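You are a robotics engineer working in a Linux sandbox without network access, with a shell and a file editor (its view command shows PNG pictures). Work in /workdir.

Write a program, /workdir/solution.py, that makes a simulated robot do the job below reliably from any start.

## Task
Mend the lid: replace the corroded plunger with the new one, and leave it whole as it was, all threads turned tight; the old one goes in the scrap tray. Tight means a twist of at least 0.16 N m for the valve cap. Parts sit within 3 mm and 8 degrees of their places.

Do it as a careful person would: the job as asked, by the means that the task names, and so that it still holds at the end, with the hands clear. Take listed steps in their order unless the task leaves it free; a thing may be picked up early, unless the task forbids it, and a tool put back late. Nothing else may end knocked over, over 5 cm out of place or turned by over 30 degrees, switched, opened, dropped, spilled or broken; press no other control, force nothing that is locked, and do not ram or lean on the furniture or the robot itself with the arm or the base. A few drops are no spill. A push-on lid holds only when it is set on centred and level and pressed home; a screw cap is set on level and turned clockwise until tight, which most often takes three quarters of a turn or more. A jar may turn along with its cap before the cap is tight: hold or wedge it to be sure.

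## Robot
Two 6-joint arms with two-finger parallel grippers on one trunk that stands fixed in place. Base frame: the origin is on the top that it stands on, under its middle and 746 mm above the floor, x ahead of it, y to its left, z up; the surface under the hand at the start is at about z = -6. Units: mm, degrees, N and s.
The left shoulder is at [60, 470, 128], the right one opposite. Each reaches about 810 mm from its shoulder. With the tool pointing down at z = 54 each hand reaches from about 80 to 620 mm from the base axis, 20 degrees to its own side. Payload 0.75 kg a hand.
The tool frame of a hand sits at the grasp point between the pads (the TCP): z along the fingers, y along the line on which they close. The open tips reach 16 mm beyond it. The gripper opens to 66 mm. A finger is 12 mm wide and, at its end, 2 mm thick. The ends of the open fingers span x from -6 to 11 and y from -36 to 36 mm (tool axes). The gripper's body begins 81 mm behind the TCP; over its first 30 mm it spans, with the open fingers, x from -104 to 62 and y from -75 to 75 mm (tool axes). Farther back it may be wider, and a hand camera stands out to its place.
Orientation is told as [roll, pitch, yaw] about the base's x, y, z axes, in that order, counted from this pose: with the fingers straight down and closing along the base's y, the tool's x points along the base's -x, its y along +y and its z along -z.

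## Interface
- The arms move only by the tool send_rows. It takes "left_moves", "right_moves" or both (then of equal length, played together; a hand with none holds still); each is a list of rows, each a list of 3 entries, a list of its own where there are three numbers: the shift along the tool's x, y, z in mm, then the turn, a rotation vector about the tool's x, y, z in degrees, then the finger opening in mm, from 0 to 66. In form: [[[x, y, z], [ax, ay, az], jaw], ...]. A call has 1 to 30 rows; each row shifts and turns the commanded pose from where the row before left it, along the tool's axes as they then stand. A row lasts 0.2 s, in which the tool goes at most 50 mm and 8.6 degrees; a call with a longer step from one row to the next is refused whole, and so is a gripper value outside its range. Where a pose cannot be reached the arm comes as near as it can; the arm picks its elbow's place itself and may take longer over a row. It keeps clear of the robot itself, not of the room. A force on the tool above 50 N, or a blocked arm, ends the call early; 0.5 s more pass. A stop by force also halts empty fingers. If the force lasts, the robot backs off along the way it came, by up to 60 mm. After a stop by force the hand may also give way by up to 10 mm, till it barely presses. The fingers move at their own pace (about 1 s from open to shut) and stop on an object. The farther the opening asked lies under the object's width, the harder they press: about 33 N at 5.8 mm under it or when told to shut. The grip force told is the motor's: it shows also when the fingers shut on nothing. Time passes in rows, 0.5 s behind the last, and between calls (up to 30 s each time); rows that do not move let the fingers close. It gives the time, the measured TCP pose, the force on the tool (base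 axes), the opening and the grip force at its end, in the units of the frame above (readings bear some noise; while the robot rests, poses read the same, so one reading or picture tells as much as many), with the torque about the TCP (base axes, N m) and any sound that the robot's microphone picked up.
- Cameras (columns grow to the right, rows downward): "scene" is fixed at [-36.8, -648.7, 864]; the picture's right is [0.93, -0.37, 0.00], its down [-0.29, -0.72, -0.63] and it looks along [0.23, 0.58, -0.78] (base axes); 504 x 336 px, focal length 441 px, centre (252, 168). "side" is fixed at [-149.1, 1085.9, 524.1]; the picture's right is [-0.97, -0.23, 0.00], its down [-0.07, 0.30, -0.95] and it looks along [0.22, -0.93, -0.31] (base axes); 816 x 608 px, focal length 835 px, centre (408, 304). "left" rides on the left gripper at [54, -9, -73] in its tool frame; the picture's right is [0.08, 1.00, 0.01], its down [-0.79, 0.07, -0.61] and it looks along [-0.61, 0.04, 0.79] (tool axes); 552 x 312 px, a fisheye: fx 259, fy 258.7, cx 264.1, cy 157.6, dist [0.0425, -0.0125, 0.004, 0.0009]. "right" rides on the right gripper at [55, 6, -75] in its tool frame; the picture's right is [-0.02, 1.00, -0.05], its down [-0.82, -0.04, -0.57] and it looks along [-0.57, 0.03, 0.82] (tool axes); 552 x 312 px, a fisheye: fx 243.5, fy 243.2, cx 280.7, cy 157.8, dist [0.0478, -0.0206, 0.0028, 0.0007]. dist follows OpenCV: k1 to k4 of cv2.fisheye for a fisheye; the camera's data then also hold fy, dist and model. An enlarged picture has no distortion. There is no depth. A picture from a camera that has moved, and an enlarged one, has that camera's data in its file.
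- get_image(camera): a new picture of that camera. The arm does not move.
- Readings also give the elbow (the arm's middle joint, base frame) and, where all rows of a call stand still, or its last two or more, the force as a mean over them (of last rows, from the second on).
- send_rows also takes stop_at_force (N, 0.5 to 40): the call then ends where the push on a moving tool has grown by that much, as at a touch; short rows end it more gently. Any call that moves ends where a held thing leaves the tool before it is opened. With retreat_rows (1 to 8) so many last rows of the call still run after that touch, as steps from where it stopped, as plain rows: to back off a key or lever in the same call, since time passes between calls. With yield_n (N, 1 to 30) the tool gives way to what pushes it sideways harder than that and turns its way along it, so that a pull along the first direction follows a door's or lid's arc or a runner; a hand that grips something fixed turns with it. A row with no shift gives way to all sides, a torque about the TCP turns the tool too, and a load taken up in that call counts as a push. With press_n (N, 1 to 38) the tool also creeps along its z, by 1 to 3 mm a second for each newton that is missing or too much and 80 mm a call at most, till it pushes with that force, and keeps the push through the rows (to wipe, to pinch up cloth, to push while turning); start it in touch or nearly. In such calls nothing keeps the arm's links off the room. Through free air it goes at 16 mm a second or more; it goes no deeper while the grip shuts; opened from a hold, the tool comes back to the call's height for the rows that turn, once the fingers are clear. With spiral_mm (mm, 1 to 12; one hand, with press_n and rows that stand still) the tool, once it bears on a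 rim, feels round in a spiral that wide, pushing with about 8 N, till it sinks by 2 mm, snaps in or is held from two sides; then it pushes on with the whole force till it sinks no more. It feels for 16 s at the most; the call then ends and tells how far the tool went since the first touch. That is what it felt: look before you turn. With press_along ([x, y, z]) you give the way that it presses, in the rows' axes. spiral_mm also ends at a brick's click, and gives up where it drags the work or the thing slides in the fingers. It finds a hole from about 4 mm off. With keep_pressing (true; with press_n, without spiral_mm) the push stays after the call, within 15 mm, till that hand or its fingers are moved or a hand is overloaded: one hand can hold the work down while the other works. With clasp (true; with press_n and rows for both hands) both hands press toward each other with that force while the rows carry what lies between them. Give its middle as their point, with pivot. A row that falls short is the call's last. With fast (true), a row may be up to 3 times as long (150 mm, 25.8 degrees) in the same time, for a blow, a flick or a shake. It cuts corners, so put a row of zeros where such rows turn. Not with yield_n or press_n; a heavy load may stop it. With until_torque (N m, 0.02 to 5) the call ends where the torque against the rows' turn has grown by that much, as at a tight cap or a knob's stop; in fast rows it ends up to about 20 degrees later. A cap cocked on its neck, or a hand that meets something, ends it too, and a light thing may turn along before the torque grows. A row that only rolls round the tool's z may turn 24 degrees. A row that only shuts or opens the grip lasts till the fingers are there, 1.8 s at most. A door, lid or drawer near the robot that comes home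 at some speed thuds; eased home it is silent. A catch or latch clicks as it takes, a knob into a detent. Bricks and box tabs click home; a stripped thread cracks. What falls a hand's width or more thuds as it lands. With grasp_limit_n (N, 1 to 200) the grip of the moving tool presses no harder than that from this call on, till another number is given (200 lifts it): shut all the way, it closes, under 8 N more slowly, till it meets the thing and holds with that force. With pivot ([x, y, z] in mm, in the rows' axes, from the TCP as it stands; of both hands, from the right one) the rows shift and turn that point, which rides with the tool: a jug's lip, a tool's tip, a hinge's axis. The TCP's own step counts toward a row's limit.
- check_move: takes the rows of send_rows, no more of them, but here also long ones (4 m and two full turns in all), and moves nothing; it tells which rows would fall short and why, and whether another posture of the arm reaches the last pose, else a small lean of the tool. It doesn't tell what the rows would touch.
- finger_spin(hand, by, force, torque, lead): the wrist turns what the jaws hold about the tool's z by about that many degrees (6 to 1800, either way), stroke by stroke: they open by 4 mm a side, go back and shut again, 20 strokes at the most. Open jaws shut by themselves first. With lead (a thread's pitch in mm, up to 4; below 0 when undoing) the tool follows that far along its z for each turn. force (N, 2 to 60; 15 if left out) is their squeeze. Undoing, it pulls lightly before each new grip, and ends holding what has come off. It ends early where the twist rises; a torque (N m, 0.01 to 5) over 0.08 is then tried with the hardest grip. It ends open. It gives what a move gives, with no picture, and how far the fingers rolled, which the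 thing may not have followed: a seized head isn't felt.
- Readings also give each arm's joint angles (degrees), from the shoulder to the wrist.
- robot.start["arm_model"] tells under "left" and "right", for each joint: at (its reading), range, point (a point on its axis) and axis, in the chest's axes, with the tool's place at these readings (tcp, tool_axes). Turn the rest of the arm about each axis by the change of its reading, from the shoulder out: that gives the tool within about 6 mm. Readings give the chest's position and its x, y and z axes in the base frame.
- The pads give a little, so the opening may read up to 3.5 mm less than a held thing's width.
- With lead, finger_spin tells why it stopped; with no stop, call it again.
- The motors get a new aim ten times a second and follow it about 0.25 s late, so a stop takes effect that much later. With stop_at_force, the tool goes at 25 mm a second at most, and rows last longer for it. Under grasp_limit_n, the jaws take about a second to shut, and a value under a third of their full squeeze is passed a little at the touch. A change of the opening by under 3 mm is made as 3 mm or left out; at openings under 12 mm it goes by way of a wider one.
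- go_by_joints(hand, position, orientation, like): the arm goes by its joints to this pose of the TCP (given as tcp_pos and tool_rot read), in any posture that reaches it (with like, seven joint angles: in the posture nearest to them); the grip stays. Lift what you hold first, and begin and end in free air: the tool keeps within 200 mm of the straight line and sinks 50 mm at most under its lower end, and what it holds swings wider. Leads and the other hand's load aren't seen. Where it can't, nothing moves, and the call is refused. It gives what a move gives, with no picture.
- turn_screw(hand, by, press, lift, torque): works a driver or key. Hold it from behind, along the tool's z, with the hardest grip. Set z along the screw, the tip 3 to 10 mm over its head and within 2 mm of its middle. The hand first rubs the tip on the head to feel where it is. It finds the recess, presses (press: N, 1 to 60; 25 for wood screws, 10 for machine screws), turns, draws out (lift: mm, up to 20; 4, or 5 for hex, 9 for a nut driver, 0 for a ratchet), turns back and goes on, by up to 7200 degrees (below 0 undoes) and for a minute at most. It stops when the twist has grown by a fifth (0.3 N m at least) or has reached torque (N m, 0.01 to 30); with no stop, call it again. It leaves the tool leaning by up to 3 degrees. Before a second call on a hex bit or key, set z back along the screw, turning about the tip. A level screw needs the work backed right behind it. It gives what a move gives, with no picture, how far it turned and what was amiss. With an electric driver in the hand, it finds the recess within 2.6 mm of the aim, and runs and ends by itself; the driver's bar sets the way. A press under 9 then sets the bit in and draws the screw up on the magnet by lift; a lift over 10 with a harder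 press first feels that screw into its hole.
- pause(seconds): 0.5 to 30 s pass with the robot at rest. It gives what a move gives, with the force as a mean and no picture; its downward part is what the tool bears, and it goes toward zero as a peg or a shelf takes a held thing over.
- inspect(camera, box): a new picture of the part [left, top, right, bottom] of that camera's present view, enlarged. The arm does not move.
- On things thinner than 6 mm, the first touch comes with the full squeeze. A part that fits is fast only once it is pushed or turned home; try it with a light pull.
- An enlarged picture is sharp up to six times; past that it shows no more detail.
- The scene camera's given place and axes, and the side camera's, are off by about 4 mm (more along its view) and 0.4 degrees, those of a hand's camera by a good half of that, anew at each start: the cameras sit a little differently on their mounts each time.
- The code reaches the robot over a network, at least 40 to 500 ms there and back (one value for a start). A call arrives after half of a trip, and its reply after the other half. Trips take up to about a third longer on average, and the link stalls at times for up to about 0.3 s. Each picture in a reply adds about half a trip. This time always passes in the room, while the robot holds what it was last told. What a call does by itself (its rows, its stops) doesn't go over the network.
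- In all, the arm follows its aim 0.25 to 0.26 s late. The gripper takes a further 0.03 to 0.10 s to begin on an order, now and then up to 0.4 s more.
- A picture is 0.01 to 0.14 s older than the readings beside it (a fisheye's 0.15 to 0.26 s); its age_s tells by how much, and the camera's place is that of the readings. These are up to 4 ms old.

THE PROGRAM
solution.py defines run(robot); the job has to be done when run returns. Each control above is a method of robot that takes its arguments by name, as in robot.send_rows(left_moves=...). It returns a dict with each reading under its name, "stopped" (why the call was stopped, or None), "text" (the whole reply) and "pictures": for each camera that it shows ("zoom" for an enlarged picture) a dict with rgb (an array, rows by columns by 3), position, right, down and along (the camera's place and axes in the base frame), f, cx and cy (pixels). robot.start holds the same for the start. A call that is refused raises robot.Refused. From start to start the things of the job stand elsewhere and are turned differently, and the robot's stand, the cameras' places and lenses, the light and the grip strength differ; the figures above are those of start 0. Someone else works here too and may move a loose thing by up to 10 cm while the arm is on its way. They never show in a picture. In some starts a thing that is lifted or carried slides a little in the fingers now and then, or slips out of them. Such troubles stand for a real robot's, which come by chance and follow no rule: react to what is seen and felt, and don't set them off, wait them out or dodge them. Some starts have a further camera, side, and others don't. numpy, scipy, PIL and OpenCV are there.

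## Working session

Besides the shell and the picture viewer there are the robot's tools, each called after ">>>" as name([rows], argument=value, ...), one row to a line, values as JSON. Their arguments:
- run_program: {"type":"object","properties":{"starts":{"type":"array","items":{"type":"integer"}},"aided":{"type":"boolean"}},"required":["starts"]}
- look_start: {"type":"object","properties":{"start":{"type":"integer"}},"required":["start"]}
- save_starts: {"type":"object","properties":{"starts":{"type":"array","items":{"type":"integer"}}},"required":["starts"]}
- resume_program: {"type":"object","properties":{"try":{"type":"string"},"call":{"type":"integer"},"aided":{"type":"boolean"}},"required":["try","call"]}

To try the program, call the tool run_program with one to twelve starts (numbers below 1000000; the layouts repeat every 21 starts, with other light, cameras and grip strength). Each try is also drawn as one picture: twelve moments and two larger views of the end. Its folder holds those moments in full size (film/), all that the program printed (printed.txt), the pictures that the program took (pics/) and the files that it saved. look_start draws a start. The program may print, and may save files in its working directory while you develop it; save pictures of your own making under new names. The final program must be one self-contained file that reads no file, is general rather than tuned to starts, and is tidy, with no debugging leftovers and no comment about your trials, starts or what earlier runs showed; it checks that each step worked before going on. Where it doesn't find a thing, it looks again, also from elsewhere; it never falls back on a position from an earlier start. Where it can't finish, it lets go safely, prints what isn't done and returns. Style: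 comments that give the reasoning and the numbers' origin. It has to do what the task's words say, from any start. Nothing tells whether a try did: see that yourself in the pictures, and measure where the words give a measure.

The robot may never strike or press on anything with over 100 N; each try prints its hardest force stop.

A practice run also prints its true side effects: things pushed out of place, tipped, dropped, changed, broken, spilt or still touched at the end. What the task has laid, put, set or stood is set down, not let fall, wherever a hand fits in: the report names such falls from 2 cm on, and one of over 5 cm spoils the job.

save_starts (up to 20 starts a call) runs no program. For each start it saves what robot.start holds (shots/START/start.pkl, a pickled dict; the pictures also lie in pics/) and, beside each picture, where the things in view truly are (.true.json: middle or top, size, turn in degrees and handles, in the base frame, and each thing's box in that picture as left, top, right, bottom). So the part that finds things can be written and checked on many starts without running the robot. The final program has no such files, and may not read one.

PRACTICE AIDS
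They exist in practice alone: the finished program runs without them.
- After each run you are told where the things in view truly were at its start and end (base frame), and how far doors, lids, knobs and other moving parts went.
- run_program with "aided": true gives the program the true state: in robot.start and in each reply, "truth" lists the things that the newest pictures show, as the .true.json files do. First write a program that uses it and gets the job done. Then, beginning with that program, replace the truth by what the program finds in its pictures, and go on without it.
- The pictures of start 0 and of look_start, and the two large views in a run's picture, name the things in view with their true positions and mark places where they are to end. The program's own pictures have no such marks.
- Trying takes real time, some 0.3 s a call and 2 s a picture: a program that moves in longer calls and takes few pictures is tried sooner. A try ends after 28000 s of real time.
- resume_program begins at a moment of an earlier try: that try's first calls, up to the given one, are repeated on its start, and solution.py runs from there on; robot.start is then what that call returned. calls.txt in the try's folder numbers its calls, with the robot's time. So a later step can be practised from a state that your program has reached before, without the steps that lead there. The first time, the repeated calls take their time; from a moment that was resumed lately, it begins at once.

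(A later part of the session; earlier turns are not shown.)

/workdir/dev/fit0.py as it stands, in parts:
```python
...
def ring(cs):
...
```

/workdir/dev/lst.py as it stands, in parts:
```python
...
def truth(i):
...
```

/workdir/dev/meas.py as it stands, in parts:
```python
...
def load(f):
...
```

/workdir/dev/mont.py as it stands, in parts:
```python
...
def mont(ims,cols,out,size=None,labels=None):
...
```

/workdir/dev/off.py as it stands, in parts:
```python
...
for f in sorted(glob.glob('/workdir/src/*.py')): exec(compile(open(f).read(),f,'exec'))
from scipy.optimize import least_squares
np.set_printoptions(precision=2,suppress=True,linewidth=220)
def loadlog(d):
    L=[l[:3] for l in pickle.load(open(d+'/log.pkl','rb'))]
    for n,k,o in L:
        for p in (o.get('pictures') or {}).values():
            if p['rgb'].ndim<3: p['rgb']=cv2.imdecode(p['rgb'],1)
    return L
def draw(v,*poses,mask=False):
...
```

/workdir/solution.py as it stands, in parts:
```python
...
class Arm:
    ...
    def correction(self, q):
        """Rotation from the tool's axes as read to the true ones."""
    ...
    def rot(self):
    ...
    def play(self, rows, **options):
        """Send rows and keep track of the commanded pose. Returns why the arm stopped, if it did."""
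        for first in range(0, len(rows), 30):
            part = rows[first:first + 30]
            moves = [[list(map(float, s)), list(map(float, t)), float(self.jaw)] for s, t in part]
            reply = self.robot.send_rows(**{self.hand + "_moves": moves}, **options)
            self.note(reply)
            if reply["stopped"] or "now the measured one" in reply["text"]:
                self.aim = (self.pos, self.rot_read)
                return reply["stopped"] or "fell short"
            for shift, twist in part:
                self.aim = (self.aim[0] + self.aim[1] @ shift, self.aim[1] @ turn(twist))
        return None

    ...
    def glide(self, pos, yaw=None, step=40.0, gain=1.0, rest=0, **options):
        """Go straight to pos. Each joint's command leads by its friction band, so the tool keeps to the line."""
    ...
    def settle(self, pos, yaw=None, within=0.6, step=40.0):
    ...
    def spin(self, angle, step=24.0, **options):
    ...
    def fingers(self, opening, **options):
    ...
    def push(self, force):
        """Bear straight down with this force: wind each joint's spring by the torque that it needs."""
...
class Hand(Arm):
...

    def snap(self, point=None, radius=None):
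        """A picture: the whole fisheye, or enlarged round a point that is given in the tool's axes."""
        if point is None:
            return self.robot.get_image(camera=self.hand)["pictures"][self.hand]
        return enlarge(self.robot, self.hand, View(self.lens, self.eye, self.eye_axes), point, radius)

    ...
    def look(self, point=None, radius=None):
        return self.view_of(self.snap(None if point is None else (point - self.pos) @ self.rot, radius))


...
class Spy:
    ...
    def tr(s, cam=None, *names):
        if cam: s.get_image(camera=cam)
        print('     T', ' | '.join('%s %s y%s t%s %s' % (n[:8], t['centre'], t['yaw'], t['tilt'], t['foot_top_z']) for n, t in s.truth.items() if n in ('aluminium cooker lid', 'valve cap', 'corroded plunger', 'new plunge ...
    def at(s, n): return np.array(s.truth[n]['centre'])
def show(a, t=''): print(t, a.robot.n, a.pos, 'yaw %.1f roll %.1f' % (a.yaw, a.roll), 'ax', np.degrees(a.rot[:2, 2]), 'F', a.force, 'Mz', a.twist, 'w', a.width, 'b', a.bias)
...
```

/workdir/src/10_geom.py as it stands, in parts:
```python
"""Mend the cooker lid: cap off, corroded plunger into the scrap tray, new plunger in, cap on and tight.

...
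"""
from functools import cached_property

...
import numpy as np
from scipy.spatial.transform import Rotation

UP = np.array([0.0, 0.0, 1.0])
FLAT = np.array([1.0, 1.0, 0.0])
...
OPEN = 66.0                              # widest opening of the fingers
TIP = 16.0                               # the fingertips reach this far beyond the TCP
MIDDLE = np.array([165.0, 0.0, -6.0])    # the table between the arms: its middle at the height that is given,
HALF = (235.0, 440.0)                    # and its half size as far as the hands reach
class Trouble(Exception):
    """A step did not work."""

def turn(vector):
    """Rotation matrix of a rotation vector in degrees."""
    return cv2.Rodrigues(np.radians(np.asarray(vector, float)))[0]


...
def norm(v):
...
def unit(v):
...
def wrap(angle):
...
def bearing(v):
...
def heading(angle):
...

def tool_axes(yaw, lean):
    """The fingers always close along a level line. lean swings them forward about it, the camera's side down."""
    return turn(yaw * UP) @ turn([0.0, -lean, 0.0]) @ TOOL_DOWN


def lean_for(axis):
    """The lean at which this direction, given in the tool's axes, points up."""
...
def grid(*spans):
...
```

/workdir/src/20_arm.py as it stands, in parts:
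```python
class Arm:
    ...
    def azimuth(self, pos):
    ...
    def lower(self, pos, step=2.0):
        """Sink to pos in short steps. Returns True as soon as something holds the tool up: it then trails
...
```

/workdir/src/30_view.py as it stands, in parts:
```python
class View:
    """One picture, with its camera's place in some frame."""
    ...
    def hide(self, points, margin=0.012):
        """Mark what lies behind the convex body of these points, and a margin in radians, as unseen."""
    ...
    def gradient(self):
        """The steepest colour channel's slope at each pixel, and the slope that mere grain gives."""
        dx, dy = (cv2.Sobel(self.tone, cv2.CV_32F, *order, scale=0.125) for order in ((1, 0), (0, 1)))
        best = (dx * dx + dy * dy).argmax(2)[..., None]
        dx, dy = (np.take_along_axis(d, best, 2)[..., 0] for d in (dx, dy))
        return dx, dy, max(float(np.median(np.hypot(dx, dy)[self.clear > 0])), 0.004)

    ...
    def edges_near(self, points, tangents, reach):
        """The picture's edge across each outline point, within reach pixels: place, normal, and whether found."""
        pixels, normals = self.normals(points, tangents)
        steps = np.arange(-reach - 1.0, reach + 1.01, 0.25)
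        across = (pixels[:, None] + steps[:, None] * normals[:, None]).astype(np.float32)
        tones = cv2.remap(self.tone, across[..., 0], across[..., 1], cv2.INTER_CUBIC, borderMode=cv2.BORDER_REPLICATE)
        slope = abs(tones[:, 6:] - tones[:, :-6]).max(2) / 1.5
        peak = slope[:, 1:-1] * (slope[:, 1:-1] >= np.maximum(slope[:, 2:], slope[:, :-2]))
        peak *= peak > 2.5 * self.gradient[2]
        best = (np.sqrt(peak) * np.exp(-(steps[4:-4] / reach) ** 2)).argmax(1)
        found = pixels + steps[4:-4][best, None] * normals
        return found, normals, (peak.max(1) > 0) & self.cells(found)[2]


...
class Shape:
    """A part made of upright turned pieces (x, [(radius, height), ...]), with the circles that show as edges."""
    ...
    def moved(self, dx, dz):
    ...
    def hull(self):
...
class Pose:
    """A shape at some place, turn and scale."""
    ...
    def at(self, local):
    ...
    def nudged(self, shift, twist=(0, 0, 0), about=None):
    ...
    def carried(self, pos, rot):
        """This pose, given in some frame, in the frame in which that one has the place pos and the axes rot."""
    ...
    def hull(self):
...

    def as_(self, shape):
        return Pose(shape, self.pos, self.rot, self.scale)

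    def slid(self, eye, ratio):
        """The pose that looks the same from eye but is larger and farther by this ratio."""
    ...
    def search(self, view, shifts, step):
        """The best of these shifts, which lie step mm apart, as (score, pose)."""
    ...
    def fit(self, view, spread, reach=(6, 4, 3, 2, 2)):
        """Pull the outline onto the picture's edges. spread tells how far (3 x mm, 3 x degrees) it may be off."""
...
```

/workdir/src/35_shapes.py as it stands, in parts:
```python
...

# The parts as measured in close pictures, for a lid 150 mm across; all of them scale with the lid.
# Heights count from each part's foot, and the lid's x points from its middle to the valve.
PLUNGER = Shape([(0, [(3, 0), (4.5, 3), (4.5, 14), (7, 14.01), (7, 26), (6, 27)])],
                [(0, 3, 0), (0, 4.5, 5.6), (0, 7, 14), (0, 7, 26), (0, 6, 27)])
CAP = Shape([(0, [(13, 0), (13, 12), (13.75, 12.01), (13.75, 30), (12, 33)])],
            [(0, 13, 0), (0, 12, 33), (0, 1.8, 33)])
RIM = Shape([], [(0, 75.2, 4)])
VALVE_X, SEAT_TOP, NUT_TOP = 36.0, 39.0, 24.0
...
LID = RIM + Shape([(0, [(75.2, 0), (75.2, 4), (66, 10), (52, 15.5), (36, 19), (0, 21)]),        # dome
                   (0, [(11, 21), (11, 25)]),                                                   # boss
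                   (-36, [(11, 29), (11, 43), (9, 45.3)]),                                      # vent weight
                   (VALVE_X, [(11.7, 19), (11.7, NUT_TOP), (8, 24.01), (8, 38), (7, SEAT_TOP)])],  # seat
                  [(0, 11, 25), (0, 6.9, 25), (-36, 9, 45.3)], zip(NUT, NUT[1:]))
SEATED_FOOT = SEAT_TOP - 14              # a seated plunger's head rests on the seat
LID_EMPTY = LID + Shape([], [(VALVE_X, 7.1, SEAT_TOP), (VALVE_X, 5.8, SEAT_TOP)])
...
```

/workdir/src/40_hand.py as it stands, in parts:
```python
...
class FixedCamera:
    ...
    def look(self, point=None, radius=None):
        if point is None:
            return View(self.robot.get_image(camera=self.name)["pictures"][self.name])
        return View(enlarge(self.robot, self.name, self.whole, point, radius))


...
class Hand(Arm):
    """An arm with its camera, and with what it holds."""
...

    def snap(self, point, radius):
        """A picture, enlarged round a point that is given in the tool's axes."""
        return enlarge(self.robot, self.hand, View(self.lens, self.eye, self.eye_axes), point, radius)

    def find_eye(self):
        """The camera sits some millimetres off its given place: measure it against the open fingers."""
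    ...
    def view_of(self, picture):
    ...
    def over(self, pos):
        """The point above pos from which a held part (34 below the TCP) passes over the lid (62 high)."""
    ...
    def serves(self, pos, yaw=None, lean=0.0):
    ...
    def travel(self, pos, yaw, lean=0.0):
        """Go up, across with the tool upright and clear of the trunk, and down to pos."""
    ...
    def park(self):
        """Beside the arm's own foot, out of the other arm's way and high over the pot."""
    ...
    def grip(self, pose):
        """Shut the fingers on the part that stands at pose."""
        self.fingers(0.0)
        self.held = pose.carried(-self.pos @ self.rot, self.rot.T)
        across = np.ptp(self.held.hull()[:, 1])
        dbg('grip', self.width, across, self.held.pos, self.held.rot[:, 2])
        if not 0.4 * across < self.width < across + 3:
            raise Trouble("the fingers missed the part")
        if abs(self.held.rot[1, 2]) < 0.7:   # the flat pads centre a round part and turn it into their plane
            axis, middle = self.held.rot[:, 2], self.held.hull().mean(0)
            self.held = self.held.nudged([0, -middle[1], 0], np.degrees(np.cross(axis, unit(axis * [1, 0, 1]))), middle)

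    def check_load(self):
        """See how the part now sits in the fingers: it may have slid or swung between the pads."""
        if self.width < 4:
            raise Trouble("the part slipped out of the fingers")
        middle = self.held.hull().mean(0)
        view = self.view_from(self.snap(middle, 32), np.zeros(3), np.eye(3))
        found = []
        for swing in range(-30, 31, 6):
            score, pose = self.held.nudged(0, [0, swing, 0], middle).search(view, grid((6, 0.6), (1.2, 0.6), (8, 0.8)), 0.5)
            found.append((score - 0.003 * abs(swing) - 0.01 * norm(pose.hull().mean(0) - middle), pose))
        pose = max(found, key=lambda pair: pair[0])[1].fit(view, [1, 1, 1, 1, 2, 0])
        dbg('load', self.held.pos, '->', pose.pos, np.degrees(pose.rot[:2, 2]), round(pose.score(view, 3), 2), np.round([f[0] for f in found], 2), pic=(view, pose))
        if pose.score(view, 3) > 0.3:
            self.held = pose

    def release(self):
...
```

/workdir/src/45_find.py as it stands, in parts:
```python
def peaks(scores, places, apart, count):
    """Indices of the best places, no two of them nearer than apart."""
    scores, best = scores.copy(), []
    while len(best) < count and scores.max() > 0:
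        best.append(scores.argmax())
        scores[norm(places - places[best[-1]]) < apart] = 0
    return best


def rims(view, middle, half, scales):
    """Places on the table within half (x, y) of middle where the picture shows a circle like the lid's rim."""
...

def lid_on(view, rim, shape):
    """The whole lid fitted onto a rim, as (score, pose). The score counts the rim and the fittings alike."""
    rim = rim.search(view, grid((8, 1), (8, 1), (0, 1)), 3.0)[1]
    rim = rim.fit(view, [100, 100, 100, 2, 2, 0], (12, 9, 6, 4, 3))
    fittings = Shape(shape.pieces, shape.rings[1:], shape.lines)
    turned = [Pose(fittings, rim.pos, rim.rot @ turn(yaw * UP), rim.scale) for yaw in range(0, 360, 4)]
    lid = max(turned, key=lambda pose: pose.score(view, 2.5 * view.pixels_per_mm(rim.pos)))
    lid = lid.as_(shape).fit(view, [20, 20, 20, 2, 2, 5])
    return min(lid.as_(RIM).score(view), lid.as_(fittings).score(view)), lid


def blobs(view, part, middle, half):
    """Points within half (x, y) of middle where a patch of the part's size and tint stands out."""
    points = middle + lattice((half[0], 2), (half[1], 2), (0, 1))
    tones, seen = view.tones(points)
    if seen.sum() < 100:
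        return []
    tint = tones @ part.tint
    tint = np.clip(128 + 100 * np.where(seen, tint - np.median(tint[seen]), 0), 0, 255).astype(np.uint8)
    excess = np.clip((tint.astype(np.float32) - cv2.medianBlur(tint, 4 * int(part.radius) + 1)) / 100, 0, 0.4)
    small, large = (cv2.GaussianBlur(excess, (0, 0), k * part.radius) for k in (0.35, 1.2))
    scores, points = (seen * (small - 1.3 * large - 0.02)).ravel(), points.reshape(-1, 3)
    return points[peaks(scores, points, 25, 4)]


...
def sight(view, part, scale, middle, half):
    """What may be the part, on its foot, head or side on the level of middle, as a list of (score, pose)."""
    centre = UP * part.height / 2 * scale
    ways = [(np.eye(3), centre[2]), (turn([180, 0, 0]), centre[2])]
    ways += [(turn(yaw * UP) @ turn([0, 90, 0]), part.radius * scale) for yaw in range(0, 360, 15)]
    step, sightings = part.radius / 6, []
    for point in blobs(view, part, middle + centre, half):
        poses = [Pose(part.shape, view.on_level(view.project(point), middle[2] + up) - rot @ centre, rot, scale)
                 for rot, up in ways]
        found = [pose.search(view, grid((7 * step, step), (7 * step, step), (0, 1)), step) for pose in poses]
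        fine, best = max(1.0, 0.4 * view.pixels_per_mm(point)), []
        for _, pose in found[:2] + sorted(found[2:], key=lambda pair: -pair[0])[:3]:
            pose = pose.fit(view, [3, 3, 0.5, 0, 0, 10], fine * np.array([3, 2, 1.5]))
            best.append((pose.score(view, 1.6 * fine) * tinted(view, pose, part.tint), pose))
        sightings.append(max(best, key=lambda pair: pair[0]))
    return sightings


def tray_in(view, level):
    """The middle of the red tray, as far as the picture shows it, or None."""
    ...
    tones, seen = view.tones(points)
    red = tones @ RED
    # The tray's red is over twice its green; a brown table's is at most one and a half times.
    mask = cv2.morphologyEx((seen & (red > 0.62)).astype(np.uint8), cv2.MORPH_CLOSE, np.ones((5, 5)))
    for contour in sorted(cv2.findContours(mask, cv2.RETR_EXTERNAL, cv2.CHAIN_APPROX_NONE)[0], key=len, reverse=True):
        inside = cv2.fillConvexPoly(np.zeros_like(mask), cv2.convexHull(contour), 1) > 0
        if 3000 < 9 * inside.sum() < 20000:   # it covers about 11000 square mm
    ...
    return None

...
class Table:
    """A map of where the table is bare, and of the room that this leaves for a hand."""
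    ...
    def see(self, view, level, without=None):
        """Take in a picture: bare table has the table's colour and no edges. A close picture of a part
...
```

View /workdir/dev/a.png

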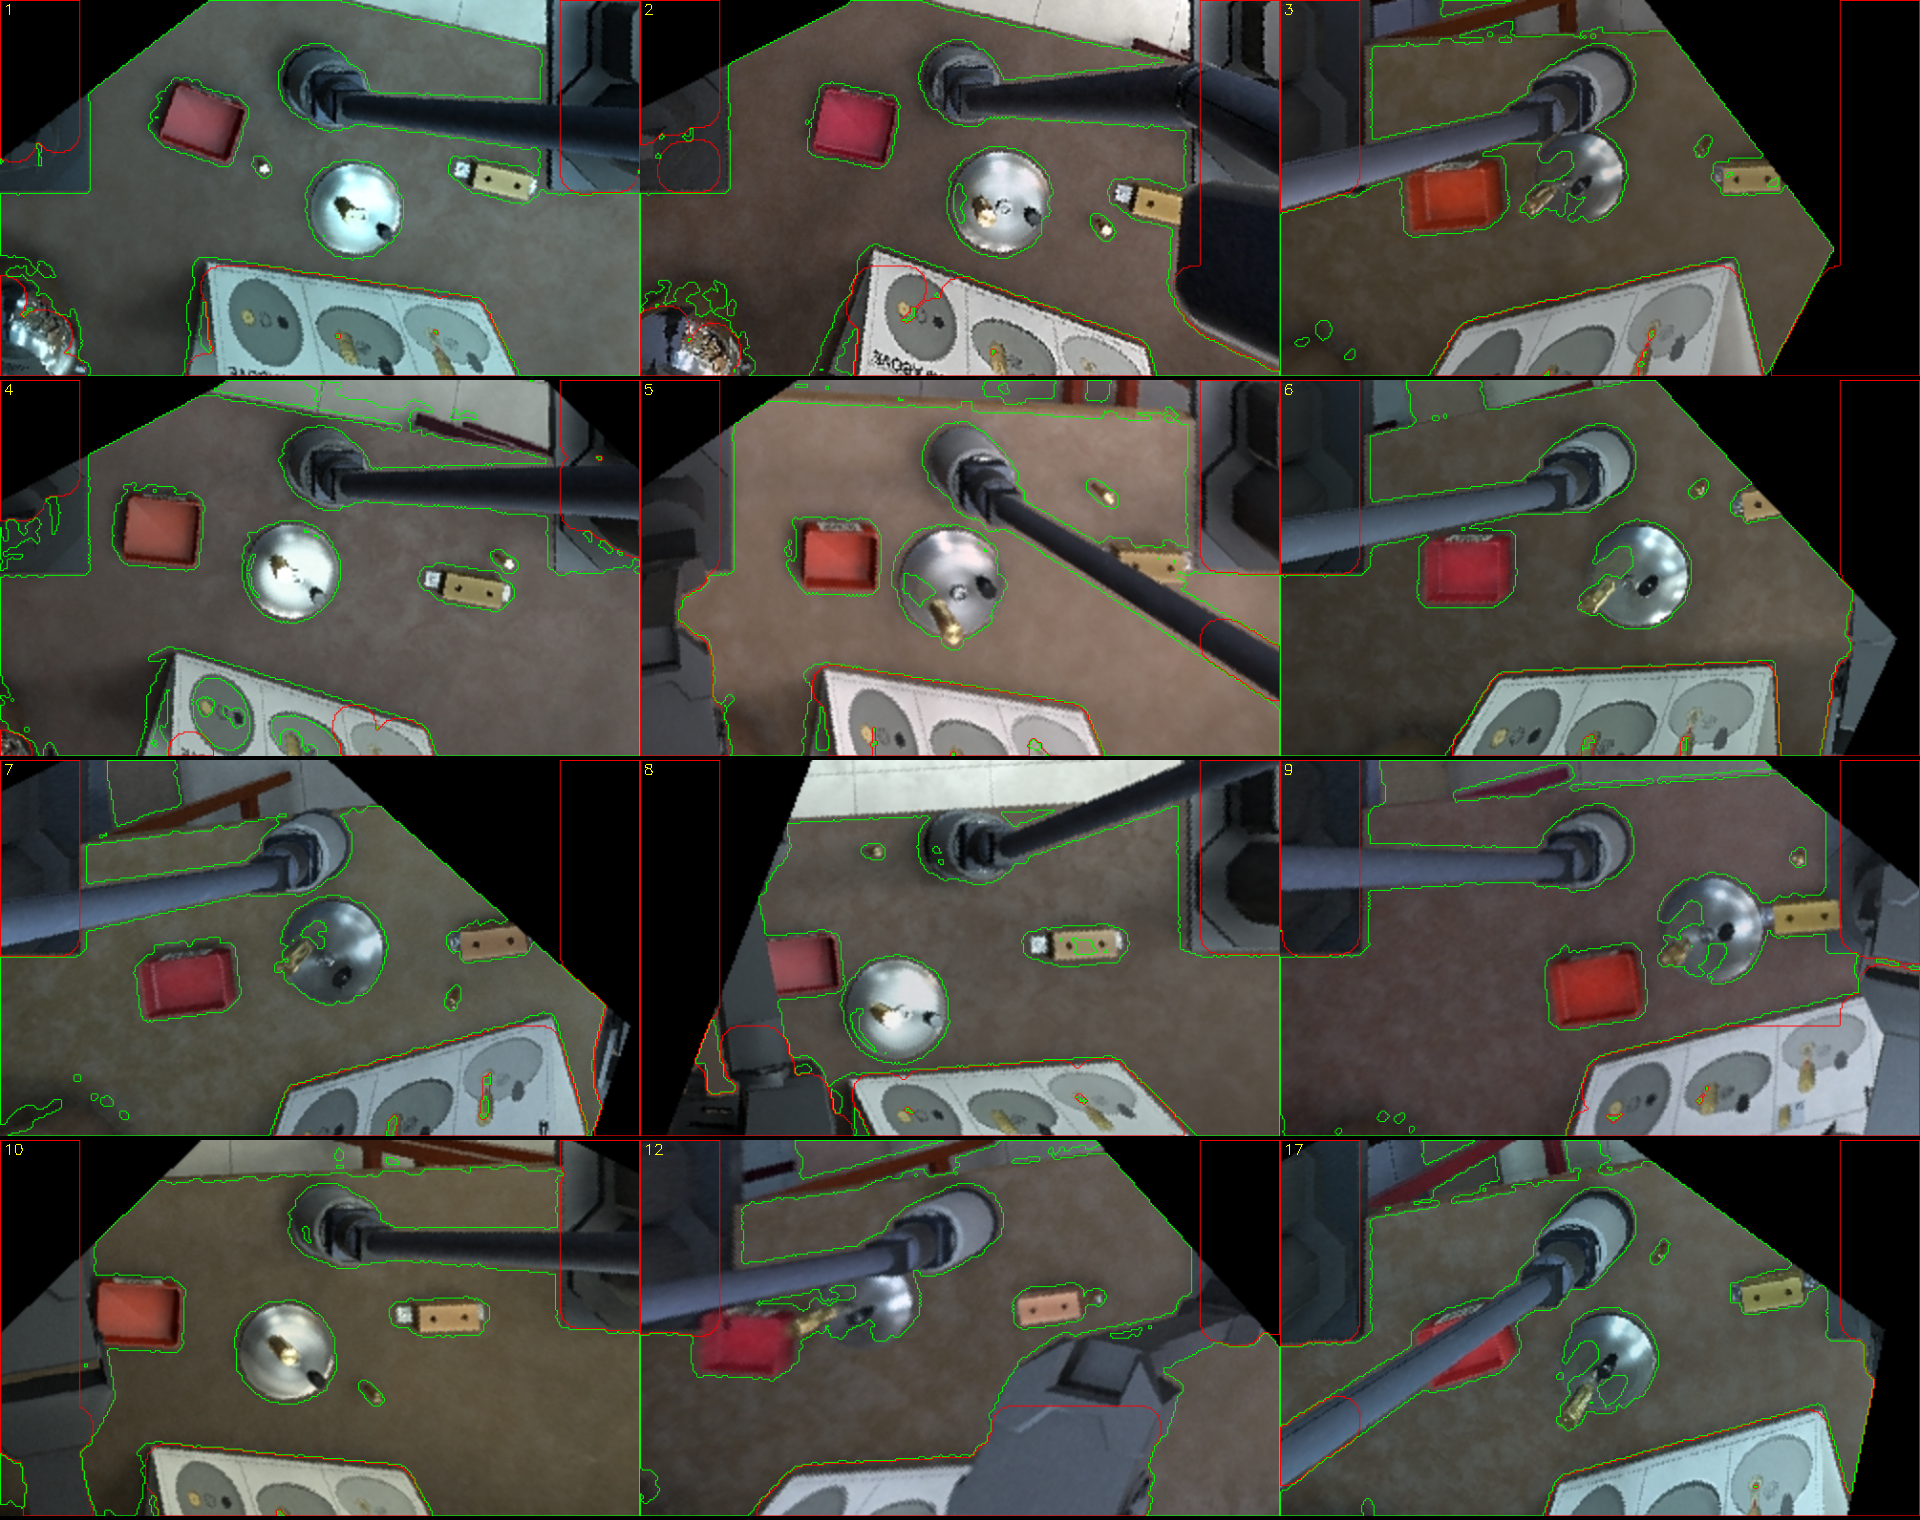

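```bash
cd /workdir && python - <<'E'
s=open('src/45_find.py').read()
s=s.replace('''    red = tones @ RED
    # The tray's red is over twice its green; a brown table's is at most one and a half times.
    mask = cv2.morphologyEx((seen & (red > 0.62)).astype(np.uint8), cv2.MORPH_CLOSE, np.ones((5, 5)))
''','''    red = seen & (tones @ RED > 0.37)   # log(red / green) is up to 0.2 on a brown table, and from 0.5 on the tray
    mask = cv2.morphologyEx(red.astype(np.uint8), cv2.MORPH_OPEN, np.ones((2, 2)))
''').replace("def tray_in(view, level):","def tray_in(view, level, lid):").replace('''    tones, seen = view.tones(points)
    red =''','''    view.hide(lid.hull())   # it mirrors the tray, and its brass looks reddish
    tones, seen = view.tones(points)
    red =''')
s=s.replace('''    fittings = Shape(shape.pieces, shape.rings[1:], shape.lines)
    turned = [Pose(fittings, rim''','''    turned = [Pose(fittings(shape), rim''').replace('''    return min(lid.as_(RIM).score(view), lid.as_(fittings).score(view)), lid
''','''    return lid_score(view, lid), lid
''').replace('''def lid_on(view, rim, shape):
    """The whole lid fitted onto a rim, as (score, pose). The score counts the rim and the fittings alike."""''','''def fittings(shape):
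    return Shape(shape.pieces, shape.rings[1:], shape.lines)


def lid_score(view, lid):
    """Both the rim and the fittings have to lie on edges, and the lid has to be about level."""
    return np.sqrt(lid.as_(RIM).score(view) * lid.as_(fittings(lid.shape)).score(view)) * (lid.rot[2, 2] > 0.98)


def lid_on(view, rim, shape):
    """The whole lid fitted onto a rim, as (score, pose)."""''')
open('src/45_find.py','w').write(s)
s=open('src/35_shapes.py').read()
a=s.index('SEATED_FOOT =')
s=s[:a]+'''SEAT_MOUTH = Shape([], [(VALVE_X, 7.1, SEAT_TOP), (VALVE_X, 5.8, SEAT_TOP)])

# Weights of the log tones of red, green and blue that bring out each colour.
BRASS, VERDIGRIS, RED = (0.0, 1.0, -1.0), (-1.0, 1.0, 0.0), (1.0, -1.0, 0.0)
VALVE, TABLE, TRAY, HELD, LOST = "on the valve", "on the table", "in the scrap tray", "in a hand", "not found"


class Part:
    """A loose part. On the valve its foot enters at the height mouth, and comes to rest at the height home."""

    def __init__(self, name, shape, tint, mouth, home, place):
        self.name, self.shape, self.tint = name, shape, np.array(tint, np.float32)
        self.mouth, self.home, self.place = mouth, home, place
        self.radius, self.height = shape.pieces[0][1].max(0)
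        self.opening = 2 * self.radius + 28.0   # of the fingers that come to take it
        self.pose = None                        # where it was last seen off the valve
        self.vain = []                          # where a closer look did not find it

    def tcp_for(self, pose, yaw, lean):
        """Where the TCP goes to take the part 6 mm from its top, or from its foot if that is up. The fingertips
        then reach nearly one radius beyond that point, which is as far as they can when it lies on the table."""
        point = pose.at(UP * (6.0 if pose.rot[2, 2] < -0.7 else self.height - 6.0))
        return point - tool_axes(yaw, lean) @ [2.5 + 0.06 * lean, 0.0, TIP + 2.0 - self.radius * pose.scale]


'''
s=s.replace('''

# The parts as measured''','''

def hand_balls(opening):
    """Balls (x, y, z, radius) in the tool's axes that cover the fingers, their rails, the bracket, camera and wrist."""
    half = [(3 - 0.07 * back, opening / 2 + 1 + 0.27 * back, TIP - back, 4 + 0.2 * back) for back in (4, 14, 28, 50)]
    half += [(0, 55, -95, 22), (-80, 14, -102, 26), (52, 0, -80, 12), (0, 0, -130, 40), (0, 0, -200, 45)]
    return np.vstack([half, np.array(half) * [1, -1, 1, 1]])


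# The parts as measured''')
s=s.replace("[(0, 13, 0), (0, 12, 33)","[(0, 8.3, 0), (0, 13, 0), (0, 12, 33)")
open('src/35_shapes.py','w').write(s)
s=open('src/10_geom.py').read()
s=s.replace("from scipy.spatial","from scipy.optimize import least_squares\nfrom scipy.spatial").replace('''def tool_axes''','''def best(pairs):
    """The pair (score, thing) with the highest score."""
    return max(pairs, key=lambda pair: pair[0], default=(0.0, None))


def tool_axes''')
open('src/10_geom.py','w').write(s)
s=open('src/45_find.py').read()
s=s.replace('''    scores, best = scores.copy(), []
    while len(best) < count and scores.max() > 0:
        best.append(scores.argmax())
        scores[norm(places - places[best[-1]]) < apart] = 0
    return best
''','''    scores, found = scores.copy(), []
    while len(found) < count and scores.max() > 0:
        found.append(scores.argmax())
        scores[norm(places - places[found[-1]]) < apart] = 0
    return found
''').replace("fine, best =","fine, fitted =").replace("best.append((pose","fitted.append((pose").replace("max(best, key=lambda pair: pair[0])","best(fitted)")
open('src/45_find.py','w').write(s)
s=open('src/30_view.py').read()
s=s.replace("best = (dx","steepest = (dx").replace("axis(d, best,","axis(d, steepest,").replace("best = (np.sqrt","chosen = (np.sqrt").replace("[best, None]","[chosen, None]")
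s=s.replace('''    def as_(self''','''    def middle(self):
        return self.at(UP * self.shape.hull[:, 2].max() / 2)

    def as_(self''')
open('src/30_view.py','w').write(s)
s=open('src/40_hand.py').read()
s=s.replace("max(found, key=lambda pair: pair[0])","best(found)").replace(".hull().mean(0)",".middle()")
open('src/40_hand.py','w').write(s)
E
cat > src/50_bench.py <<'E'
class Bench:
    """What is known of the things on the table, and how to learn more."""

    def __init__(self, robot):
        self.hands = [Hand(robot, "left"), Hand(robot, "right")]
        self.hand = None                 # the one at work; the other is parked
        self.cameras = [FixedCamera(robot, name) for name in ("scene", "side") if name in robot.start["pictures"]]
        self.table, self.lid, self.tray = Table(), None, None
        # A plunger's head, 14 above its foot and 13 high, rests on the seat, and the cap goes over that head.
        self.cap = Part("valve cap", CAP, BRASS, SEAT_TOP + 13, NUT_TOP, VALVE)
        self.old = Part("corroded plunger", PLUNGER, VERDIGRIS, SEAT_TOP, SEAT_TOP - 14, VALVE)
        self.new = Part("new plunger", PLUNGER, BRASS, SEAT_TOP, SEAT_TOP - 14, LOST)
        self.parts = [self.cap, self.old, self.new]

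    def valve(self, height=SEAT_TOP):
        return self.lid.at([VALVE_X, 0, height])

    def on_valve(self, part, rise=0.0):
        return Pose(part.shape, self.valve(part.home) + rise * UP, self.lid.rot, self.lid.scale)

    def lid_shape(self):
        """The lid with what is on its valve. That may sit higher or lower, so only its upright edges count."""
        for part in self.parts:
            if part.place == VALVE:
                return LID + Shape(part.shape.pieces, []).moved(VALVE_X, part.home)
        return LID + SEAT_MOUTH

    def hand_for(self, *points):
        """The hand that reaches the first point, and if it can be the others too; of two such, the nearer one."""
        return min(self.hands, key=lambda hand: ([not hand.serves(p) for p in points], norm(points[0] - hand.shoulder)))

    def use(self, hand):
        self.hand = hand
        for other in self.hands:
            if other is not hand:
                other.park()
        if not hand.trued:
            self.true_up(hand)
        return hand

    def lookouts(self):
        """Cameras to search with, one after the other: the fixed ones, then each hand's from several places."""
        for hand in sorted(self.hands, key=lambda hand: -abs(hand.pos[1])):
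            hand.park()
        yield from self.cameras
        for hand in self.hands:
            for side, yaw in ((290, 0), (140, 0), (0, 0), (0, 180), (140, 180), (290, 180)):
                hand.travel([190.0 if yaw else 140.0, -side * hand.sign, 210.0], yaw)
                yield hand
            hand.park()

    def lid_from(self, camera, view, scales):
        """The lid, if this camera's whole view shows it and an enlarged picture bears that out."""
        for rim in rims(view, MIDDLE, HALF, scales):
            close = camera.look(rim.pos + 15 * UP, 110)
            score, lid = lid_on(close, rim, self.lid_shape())
            dbg('lid_from', round(score, 2), lid.pos, lid.scale, pic=(close, lid))
            if score > 0.45:
                return lid
        return None

    def find_lid(self):
        for camera in self.lookouts():
            view = camera.look()
            self.table.see(view, MIDDLE[2])
            lid = self.lid_from(camera, view, [self.lid.scale] if self.lid else [0.9, 0.95, 1.0, 1.05, 1.1])
            if lid:   # size and distance look alike, but it has to lie on the table
                lid = lid.slid(view.eye, (MIDDLE[2] - view.eye[2]) / (lid.pos[2] - view.eye[2]))
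                self.lid = Pose(LID, lid.pos, turn(bearing(lid.rot[:, 0]) * UP), (self.lid or lid).scale)
                return
        raise Trouble("no camera shows the lid")

    def view_lid(self, hand, back=90.0, height=230.0):
        """Look at the whole lid from this far back along the arm; it need not be just where it was thought to be."""
        for attempt in range(2):
            if attempt:
                self.find_lid()
                for other in self.hands:
                    other.park()
            yaw = hand.azimuth(self.lid.pos)
            pos = self.lid.pos * FLAT - back * heading(yaw) + height * UP
            pos[0] = np.clip(pos[0], 140.0, 250.0)   # between the trunk and the leaflet
            while norm(pos + 200 * UP - hand.shoulder) > 585:
                pos -= 5.0 * heading(hand.azimuth(pos))
            hand.travel(pos, yaw)
            whole = hand.snap()
            lid = self.lid_from(hand, hand.view_of(whole), [self.lid.scale])
            if lid:
                self.lid = lid
                return whole
        raise Trouble(f"the {hand.hand} hand's camera does not show the lid")

    def true_up(self, hand):
        """Measure the wrist's skew and the lid's size: from two places, the lid has to look level and unmoved."""
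        shots = []
        for back, height in ((90.0, 230.0), (20.0, 115.0)):
            whole = self.view_lid(hand, back, height)
            shots.append((hand.q, hand.pos, hand.rot_read, whole,
                          self.lid.carried(-hand.pos @ hand.rot - hand.eye, hand.rot.T)))
        hand.find_eye()
        doubt = 0.004 if any(other.trued for other in self.hands) else 0.03   # in the size known so far

        def lids(guess):
            hand.skew = guess[:3]
            return [seen.slid(0.0, guess[3]).nudged(hand.eye).carried(pos, hand.correction(q) @ read)
                    for q, pos, read, _, seen in shots]

        def misfit(guess):   # each term over its scatter: 0.3 degrees of tilt, 0.5 mm, 3 degrees of roll
            far, near = lids(guess)
            return np.r_[far.rot[:2, 2] / 0.005, near.rot[:2, 2] / 0.005, (far.pos - near.pos) / 0.5,
                         guess[2] / 3.0, (guess[3] - 1.0) / doubt]

        self.lid = lids(least_squares(misfit, np.r_[hand.skew, 1.0]).x)[1]
        hand.level, hand.trued = self.lid.pos[2], True
        self.table.see(hand.view_of(shots[0][3]), hand.level)
        dbg('trued', hand.hand, hand.skew, self.lid.scale * 150, self.lid.pos, truth=True)

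    def watch_lid(self):
        """Follow the lid with the working hand's camera from near the valve. Returns the view."""
        view = self.hand.look(self.lid.at([VALVE_X / 2, 0, 20]), 100)
        lid = Pose(self.lid_shape(), self.lid.pos * FLAT + self.hand.level * UP,
                   turn(bearing(self.lid.rot[:, 0]) * UP), self.lid.scale)
        lid = best(lid.nudged(0, yaw * UP, self.valve()).search(view, grid((20, 2), (20, 2), (0, 1)), 2.0)
                   for yaw in range(-30, 31, 6))[1]
        lid = lid.fit(view, [3, 3, 3, 0.3, 0.3, 3], (8, 6, 4, 3, 2))
        dbg('lid', round(lid_score(view, lid), 2), lid.pos, 'valve', lid.at([VALVE_X, 0, SEAT_TOP]), 'yaw %.1f' % bearing(lid.rot[:, 0]), np.degrees(lid.rot[:2, 2]), pic=(view, lid), truth=True)
        if lid_score(view, lid) < 0.33:
            raise Trouble("the lid is not where it was")
        self.lid = lid
        return view

    def rise_of(self, part, view):
        """How far the part stands above its home on the valve, or None if it is not on the valve."""
        top = self.on_valve(part).as_(Shape([], [ring for ring in part.shape.rings if ring[2] > part.height - 2]))
        found = top.search(view, grid((0.9, 0.3), (0.9, 0.3), (5, 0.4)) + 3 * UP, 0.3)[1]
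        ray = unit(found.at(part.height * UP) - view.eye)   # seen along this ray, a shift aside looks like a rise
        shift = found.pos - top.pos
        rise = shift[2] - ray[2] * (shift[:2] @ ray[:2]) / (ray[:2] @ ray[:2])
        dbg('rise', part.name, round(found.score(view), 2), round(rise, 2), shift, pic=(view, found))
        return rise if found.score(view) > 0.45 else None

    def find_tray(self):
        for camera in self.lookouts():
            self.tray = tray_in(camera.look(), MIDDLE[2], self.lid.as_(self.lid_shape()))
            dbg('tray', self.tray)
            if self.tray is not None:
                return
        raise Trouble("no camera shows the scrap tray")

    def may_be(self, part, pose):
        """Whether a sighting can be the part: on the table or in the tray, and not something else that is known."""
        point = pose.middle()
        others = [other.pose.middle() for other in self.parts if other is not part and other.place == TABLE]
        if any(norm((point - other) * FLAT) < 20 for other in others + part.vain):
            return False
        if norm((point - self.lid.pos) * FLAT) < 65 * self.lid.scale:
            return False
        return point[0] < 280 or self.table.to_bare[self.table.at(point)] < 15   # not a drawing on the leaflet

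    def find(self, part):
        """Search the whole table. The part is a few pixels wide, so each view is gone through in enlarged tiles."""
        tiles, doubtful = MIDDLE + grid((130, 130), (300, 150), (0, 1)), []
        for camera in self.lookouts():
            whole = camera.look()
            self.table.see(whole, MIDDLE[2])
            cells = MIDDLE + grid((HALF[0] - 25, 20), (HALF[1] - 60, 20), (0, 1))
            cells, found = cells[whole.tones(cells)[1]], []
            for _ in range(8):
                if len(cells) > 10:
                    view = camera.look(max(tiles, key=lambda tile: (norm(cells - tile) < 150).sum()), 150)
                    cells = cells[~np.all([view.tones(cells + way)[1] for way in 25 * heading(np.arange(0, 360, 90))], 0)]
                    found += [pair for pair in sight(view, part, self.lid.scale, MIDDLE, HALF) if self.may_be(part, pair[1])]
                    if best(found)[0] > 0.55:
                        break
            closer = []
            for score, pose in sorted(found, key=lambda pair: -pair[0])[:3]:
                if score > 0.25 and best(closer)[0] < 0.5:
                    view = camera.look(pose.middle(), 50)
                    closer += sight(view, part, self.lid.scale, pose.middle() * FLAT + MIDDLE * UP, (40, 40))
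                    dbg('find', part.name, round(score, 2), pose.pos, [round(c[0], 2) for c in closer], pic=(view, best(closer)[1]))
            doubtful += [pair for pair in closer if self.may_be(part, pair[1])]
            if best(doubtful)[0] > 0.42:
                break
        score, part.pose = best(doubtful)
        if score < 0.3:
            part.vain = []
            raise Trouble(f"no camera shows the {part.name}")
        part.place = TABLE

    def spot(self, part, floor=0.0):
        """Measure the part's pose on the table with the working hand's camera, from close by."""
        hand, point = self.hand, part.pose.middle()
        view = hand.look(point, 50)
        score, pose = best(sight(view, part, self.lid.scale, point * FLAT + (hand.level + floor) * UP, (50, 50)))
        dbg('spot', part.name, round(score, 2), pose and pose.middle(), pose and pose.rot[:, 2], 'level %.1f' % hand.level, pic=(view, pose), truth=True)
        if score < 0.27:
            part.place = LOST
            part.vain.append(point)
            raise Trouble(f"the {part.name} is not where it was")
        part.pose = pose

    def crowding(self, part, pos, yaw, lean):
        """How cramped a hand is that comes for the part in this pose: 0 where it has room."""
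        balls = hand_balls(part.opening)
        points, radii = pos + balls[:, :3] @ tool_axes(yaw, lean).T, balls[:, 3]
        heights, cells, scale = points[:, 2] - radii - self.lid.pos[2], self.table.at(points), self.lid.scale
        low = np.maximum(self.table.to_thing[cells] - self.table.to_bare[cells] - radii, heights - 25)   # as the tray
        known = [(self.lid.pos, 75 * scale, 12), (self.lid.pos, 50 * scale, 62)]
        known += [(other.pose.middle(), other.height / 2 + 5, other.height + 3)
                  for other in self.parts if other is not part and other.place == TABLE]
        for middle, radius, top in known:
            low = np.minimum(low, np.maximum(norm((points - middle) * FLAT) - radius - radii, heights - top))
        # The trunk, measured in pictures: a foot in three steps, then a pole that leans back.
        axis = np.outer(np.maximum(points[:, 2] - 125, 0), [-0.42, 0, 0])
        trunk = norm((points - axis) * FLAT) - np.interp(heights, [55, 60, 75, 80, 125, 135], [55, 42, 42, 33, 33, 20])
        tall = np.minimum(trunk, self.table.to_tall[cells]) - radii
        return 2.0 * max(0.0, 5.0 - low.min()) + 2.0 * max(0.0, 15.0 - tall.min()) + 8.0 * max(0.0, 3.0 - tall.min())


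E
cat > src/60_job.py <<'E'
class Job(Bench):
    """The repair itself."""

    SWEEP = 150.0   # the wrist rolls this far either way from its middle; its stops are at 175
    TIGHT = 0.3     # N m: nearly twice the 0.16 that is asked, as the reading scatters by 0.04

    def __init__(self, robot):
        super().__init__(robot)
        self.press = 10.0   # N on the cap while it turns: the table's friction then holds the lid
        self.tight = False

    def do(self):
        self.find_lid()
        self.find_tray()
        self.find(self.new)
        self.bring(self.cap, TABLE)
        self.bring(self.old, TRAY)
        self.bring(self.new, VALVE)
        for attempt in range(3):
            self.bring(self.cap, VALVE)
            try:
                return self.tighten()
            except Trouble as trouble:
                self.recover(self.cap, trouble)
        raise Trouble("the valve cap does not come tight")

    def bring(self, part, goal):
        """Move a part to its goal step by step. Each step starts from where the part has been seen to be."""
        troubles = 0
        for _ in range(30):
            if part.place == goal:
                return
            dbg('==', part.name, part.place, '->', goal)
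            try:
                if part.place == LOST:
                    self.trace(part)
                elif part.place == VALVE:
                    self.take_off(part)
                elif part.place != HELD:
                    self.pick(part)
                elif goal == TABLE or not self.can_deliver(part):
                    self.set_down(part)
                elif goal == TRAY:
                    self.scrap(part)
                else:
                    self.put_on(part)
            except Trouble as trouble:
                troubles += 1
                if troubles > 7:
                    raise
                self.recover(part, trouble)
        raise Trouble(f"the {part.name} cannot be got {goal}")

    def recover(self, part, trouble):
        """Back off after a step that failed, keeping hold of a part that is still in the fingers."""
        print("Trying again:", trouble)
        hand = self.hand
        if hand.held is None or part.place != HELD or hand.width < 4:
            hand.release()
            part.place = LOST if part.place == HELD else part.place
        hand.glide(hand.over(hand.pos), step=10.0)
        if isinstance(trouble, LidMoved):
            self.view_lid(hand)

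    def destination(self, part):
        return self.tray if part is self.old else self.valve()

    def can_deliver(self, part):
        """The hand has to reach, and what goes on the valve has to point along the fingers, within 15 degrees."""
        return self.hand.serves(self.destination(part)) and (part is self.old or self.hand.held.rot[2, 2] < -0.966)

    def trace(self, part):
        """Look for a part that is gone. If it fell, it may have landed on the valve."""
        if part.pose is None:
            hand = self.use(self.hand if self.hand.serves(self.valve()) else self.hand_for(self.valve()))
            hand.travel(hand.over(self.valve()), self.yaw_at_valve(part))
            hand.fingers(OPEN)
            if self.rise_of(part, self.watch_lid()) is not None:
                part.place = VALVE
                return
        self.find(part)

    def easiest_yaw(self, part, pos, dislike):
        """The yaw at which the working hand has most room at pos; dislike(yaw) decides among equals."""
        for yaw in sorted(range(0, 360, 10), key=lambda yaw: self.crowding(part, pos, yaw, 0.0) + dislike(yaw)):
            if self.hand.serves(pos, yaw):
                return yaw
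        raise Trouble(f"the {self.hand.hand} arm does not reach {pos.round()}")

    def yaw_at_valve(self, part):
        """With the lid lying across the picture, the fingers hide least of it."""
        pos, across = self.valve() + 20 * UP, self.lid.rot[:, 0]
        return self.easiest_yaw(part, pos, lambda yaw: 5 * abs(heading(yaw) @ across) + abs(self.hand.roll(pos, yaw)) / 40)

    def choose_grip(self, part, pose, hands, first_look=False, most=np.inf):
        """The best way to take the part from the table, as (cost, hand, yaw, lean).

        The gripper clears the table from a lean of -40 to one of 50, so one grip can turn a part by a right
        angle: from its side onto its foot, or from its head onto its side. Other grips only move it."""
        axis, ways = pose.rot[:, 2], []
        for yaw in np.arange(0.0, 360.0, 15.0) if abs(axis[2]) > 0.7 else bearing(axis) + np.arange(0.0, 360.0, 90.0):
            for lean in (0.0, -20.0, 25.0, -40.0, 50.0):
                held = axis @ tool_axes(yaw, lean)
                if first_look or axis[2] > 0.7 or part is self.old:
                    cost = 15.0 + abs(lean) / 2 if lean else 0.0
                elif axis[2] < -0.7:
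                    cost = 0.0 if abs(lean) > 30 else 8.0 + abs(lean)
                else:
                    cost = 0.0 if abs(held[1]) < 0.7 and -45 < lean_for(held) < 55 else 8.0 + abs(lean) / 2
                cost += 20.0 * abs(held[1])   # end to end only where a finger cannot get beside it
                if cost < most:
                    pos = part.tcp_for(pose, yaw, lean)
                    cost += self.crowding(part, pos, yaw, lean)
                    ways += [(cost + extra + abs(hand.roll(pos, yaw)) / 100
                              - 3.0 * (abs(wrap(yaw - hand.yaw)) < 8 and lean == hand.lean), hand, yaw, lean, pos)
                             for hand, extra in hands]
        for cost, hand, yaw, lean, pos in sorted(ways, key=lambda way: way[0]):
            if cost < most and hand.serves(pos, yaw, lean):
                return cost, hand, yaw, lean
        return most, None, 0.0, 0.0

    def pick(self, part):
        """Take a part from the table. It is looked at afresh at each stop, as someone may have moved it."""
        hands = [(hand, 12.0 * (not hand.serves(self.destination(part))) + norm(part.pose.pos - hand.shoulder) / 100)
                 for hand in self.hands]
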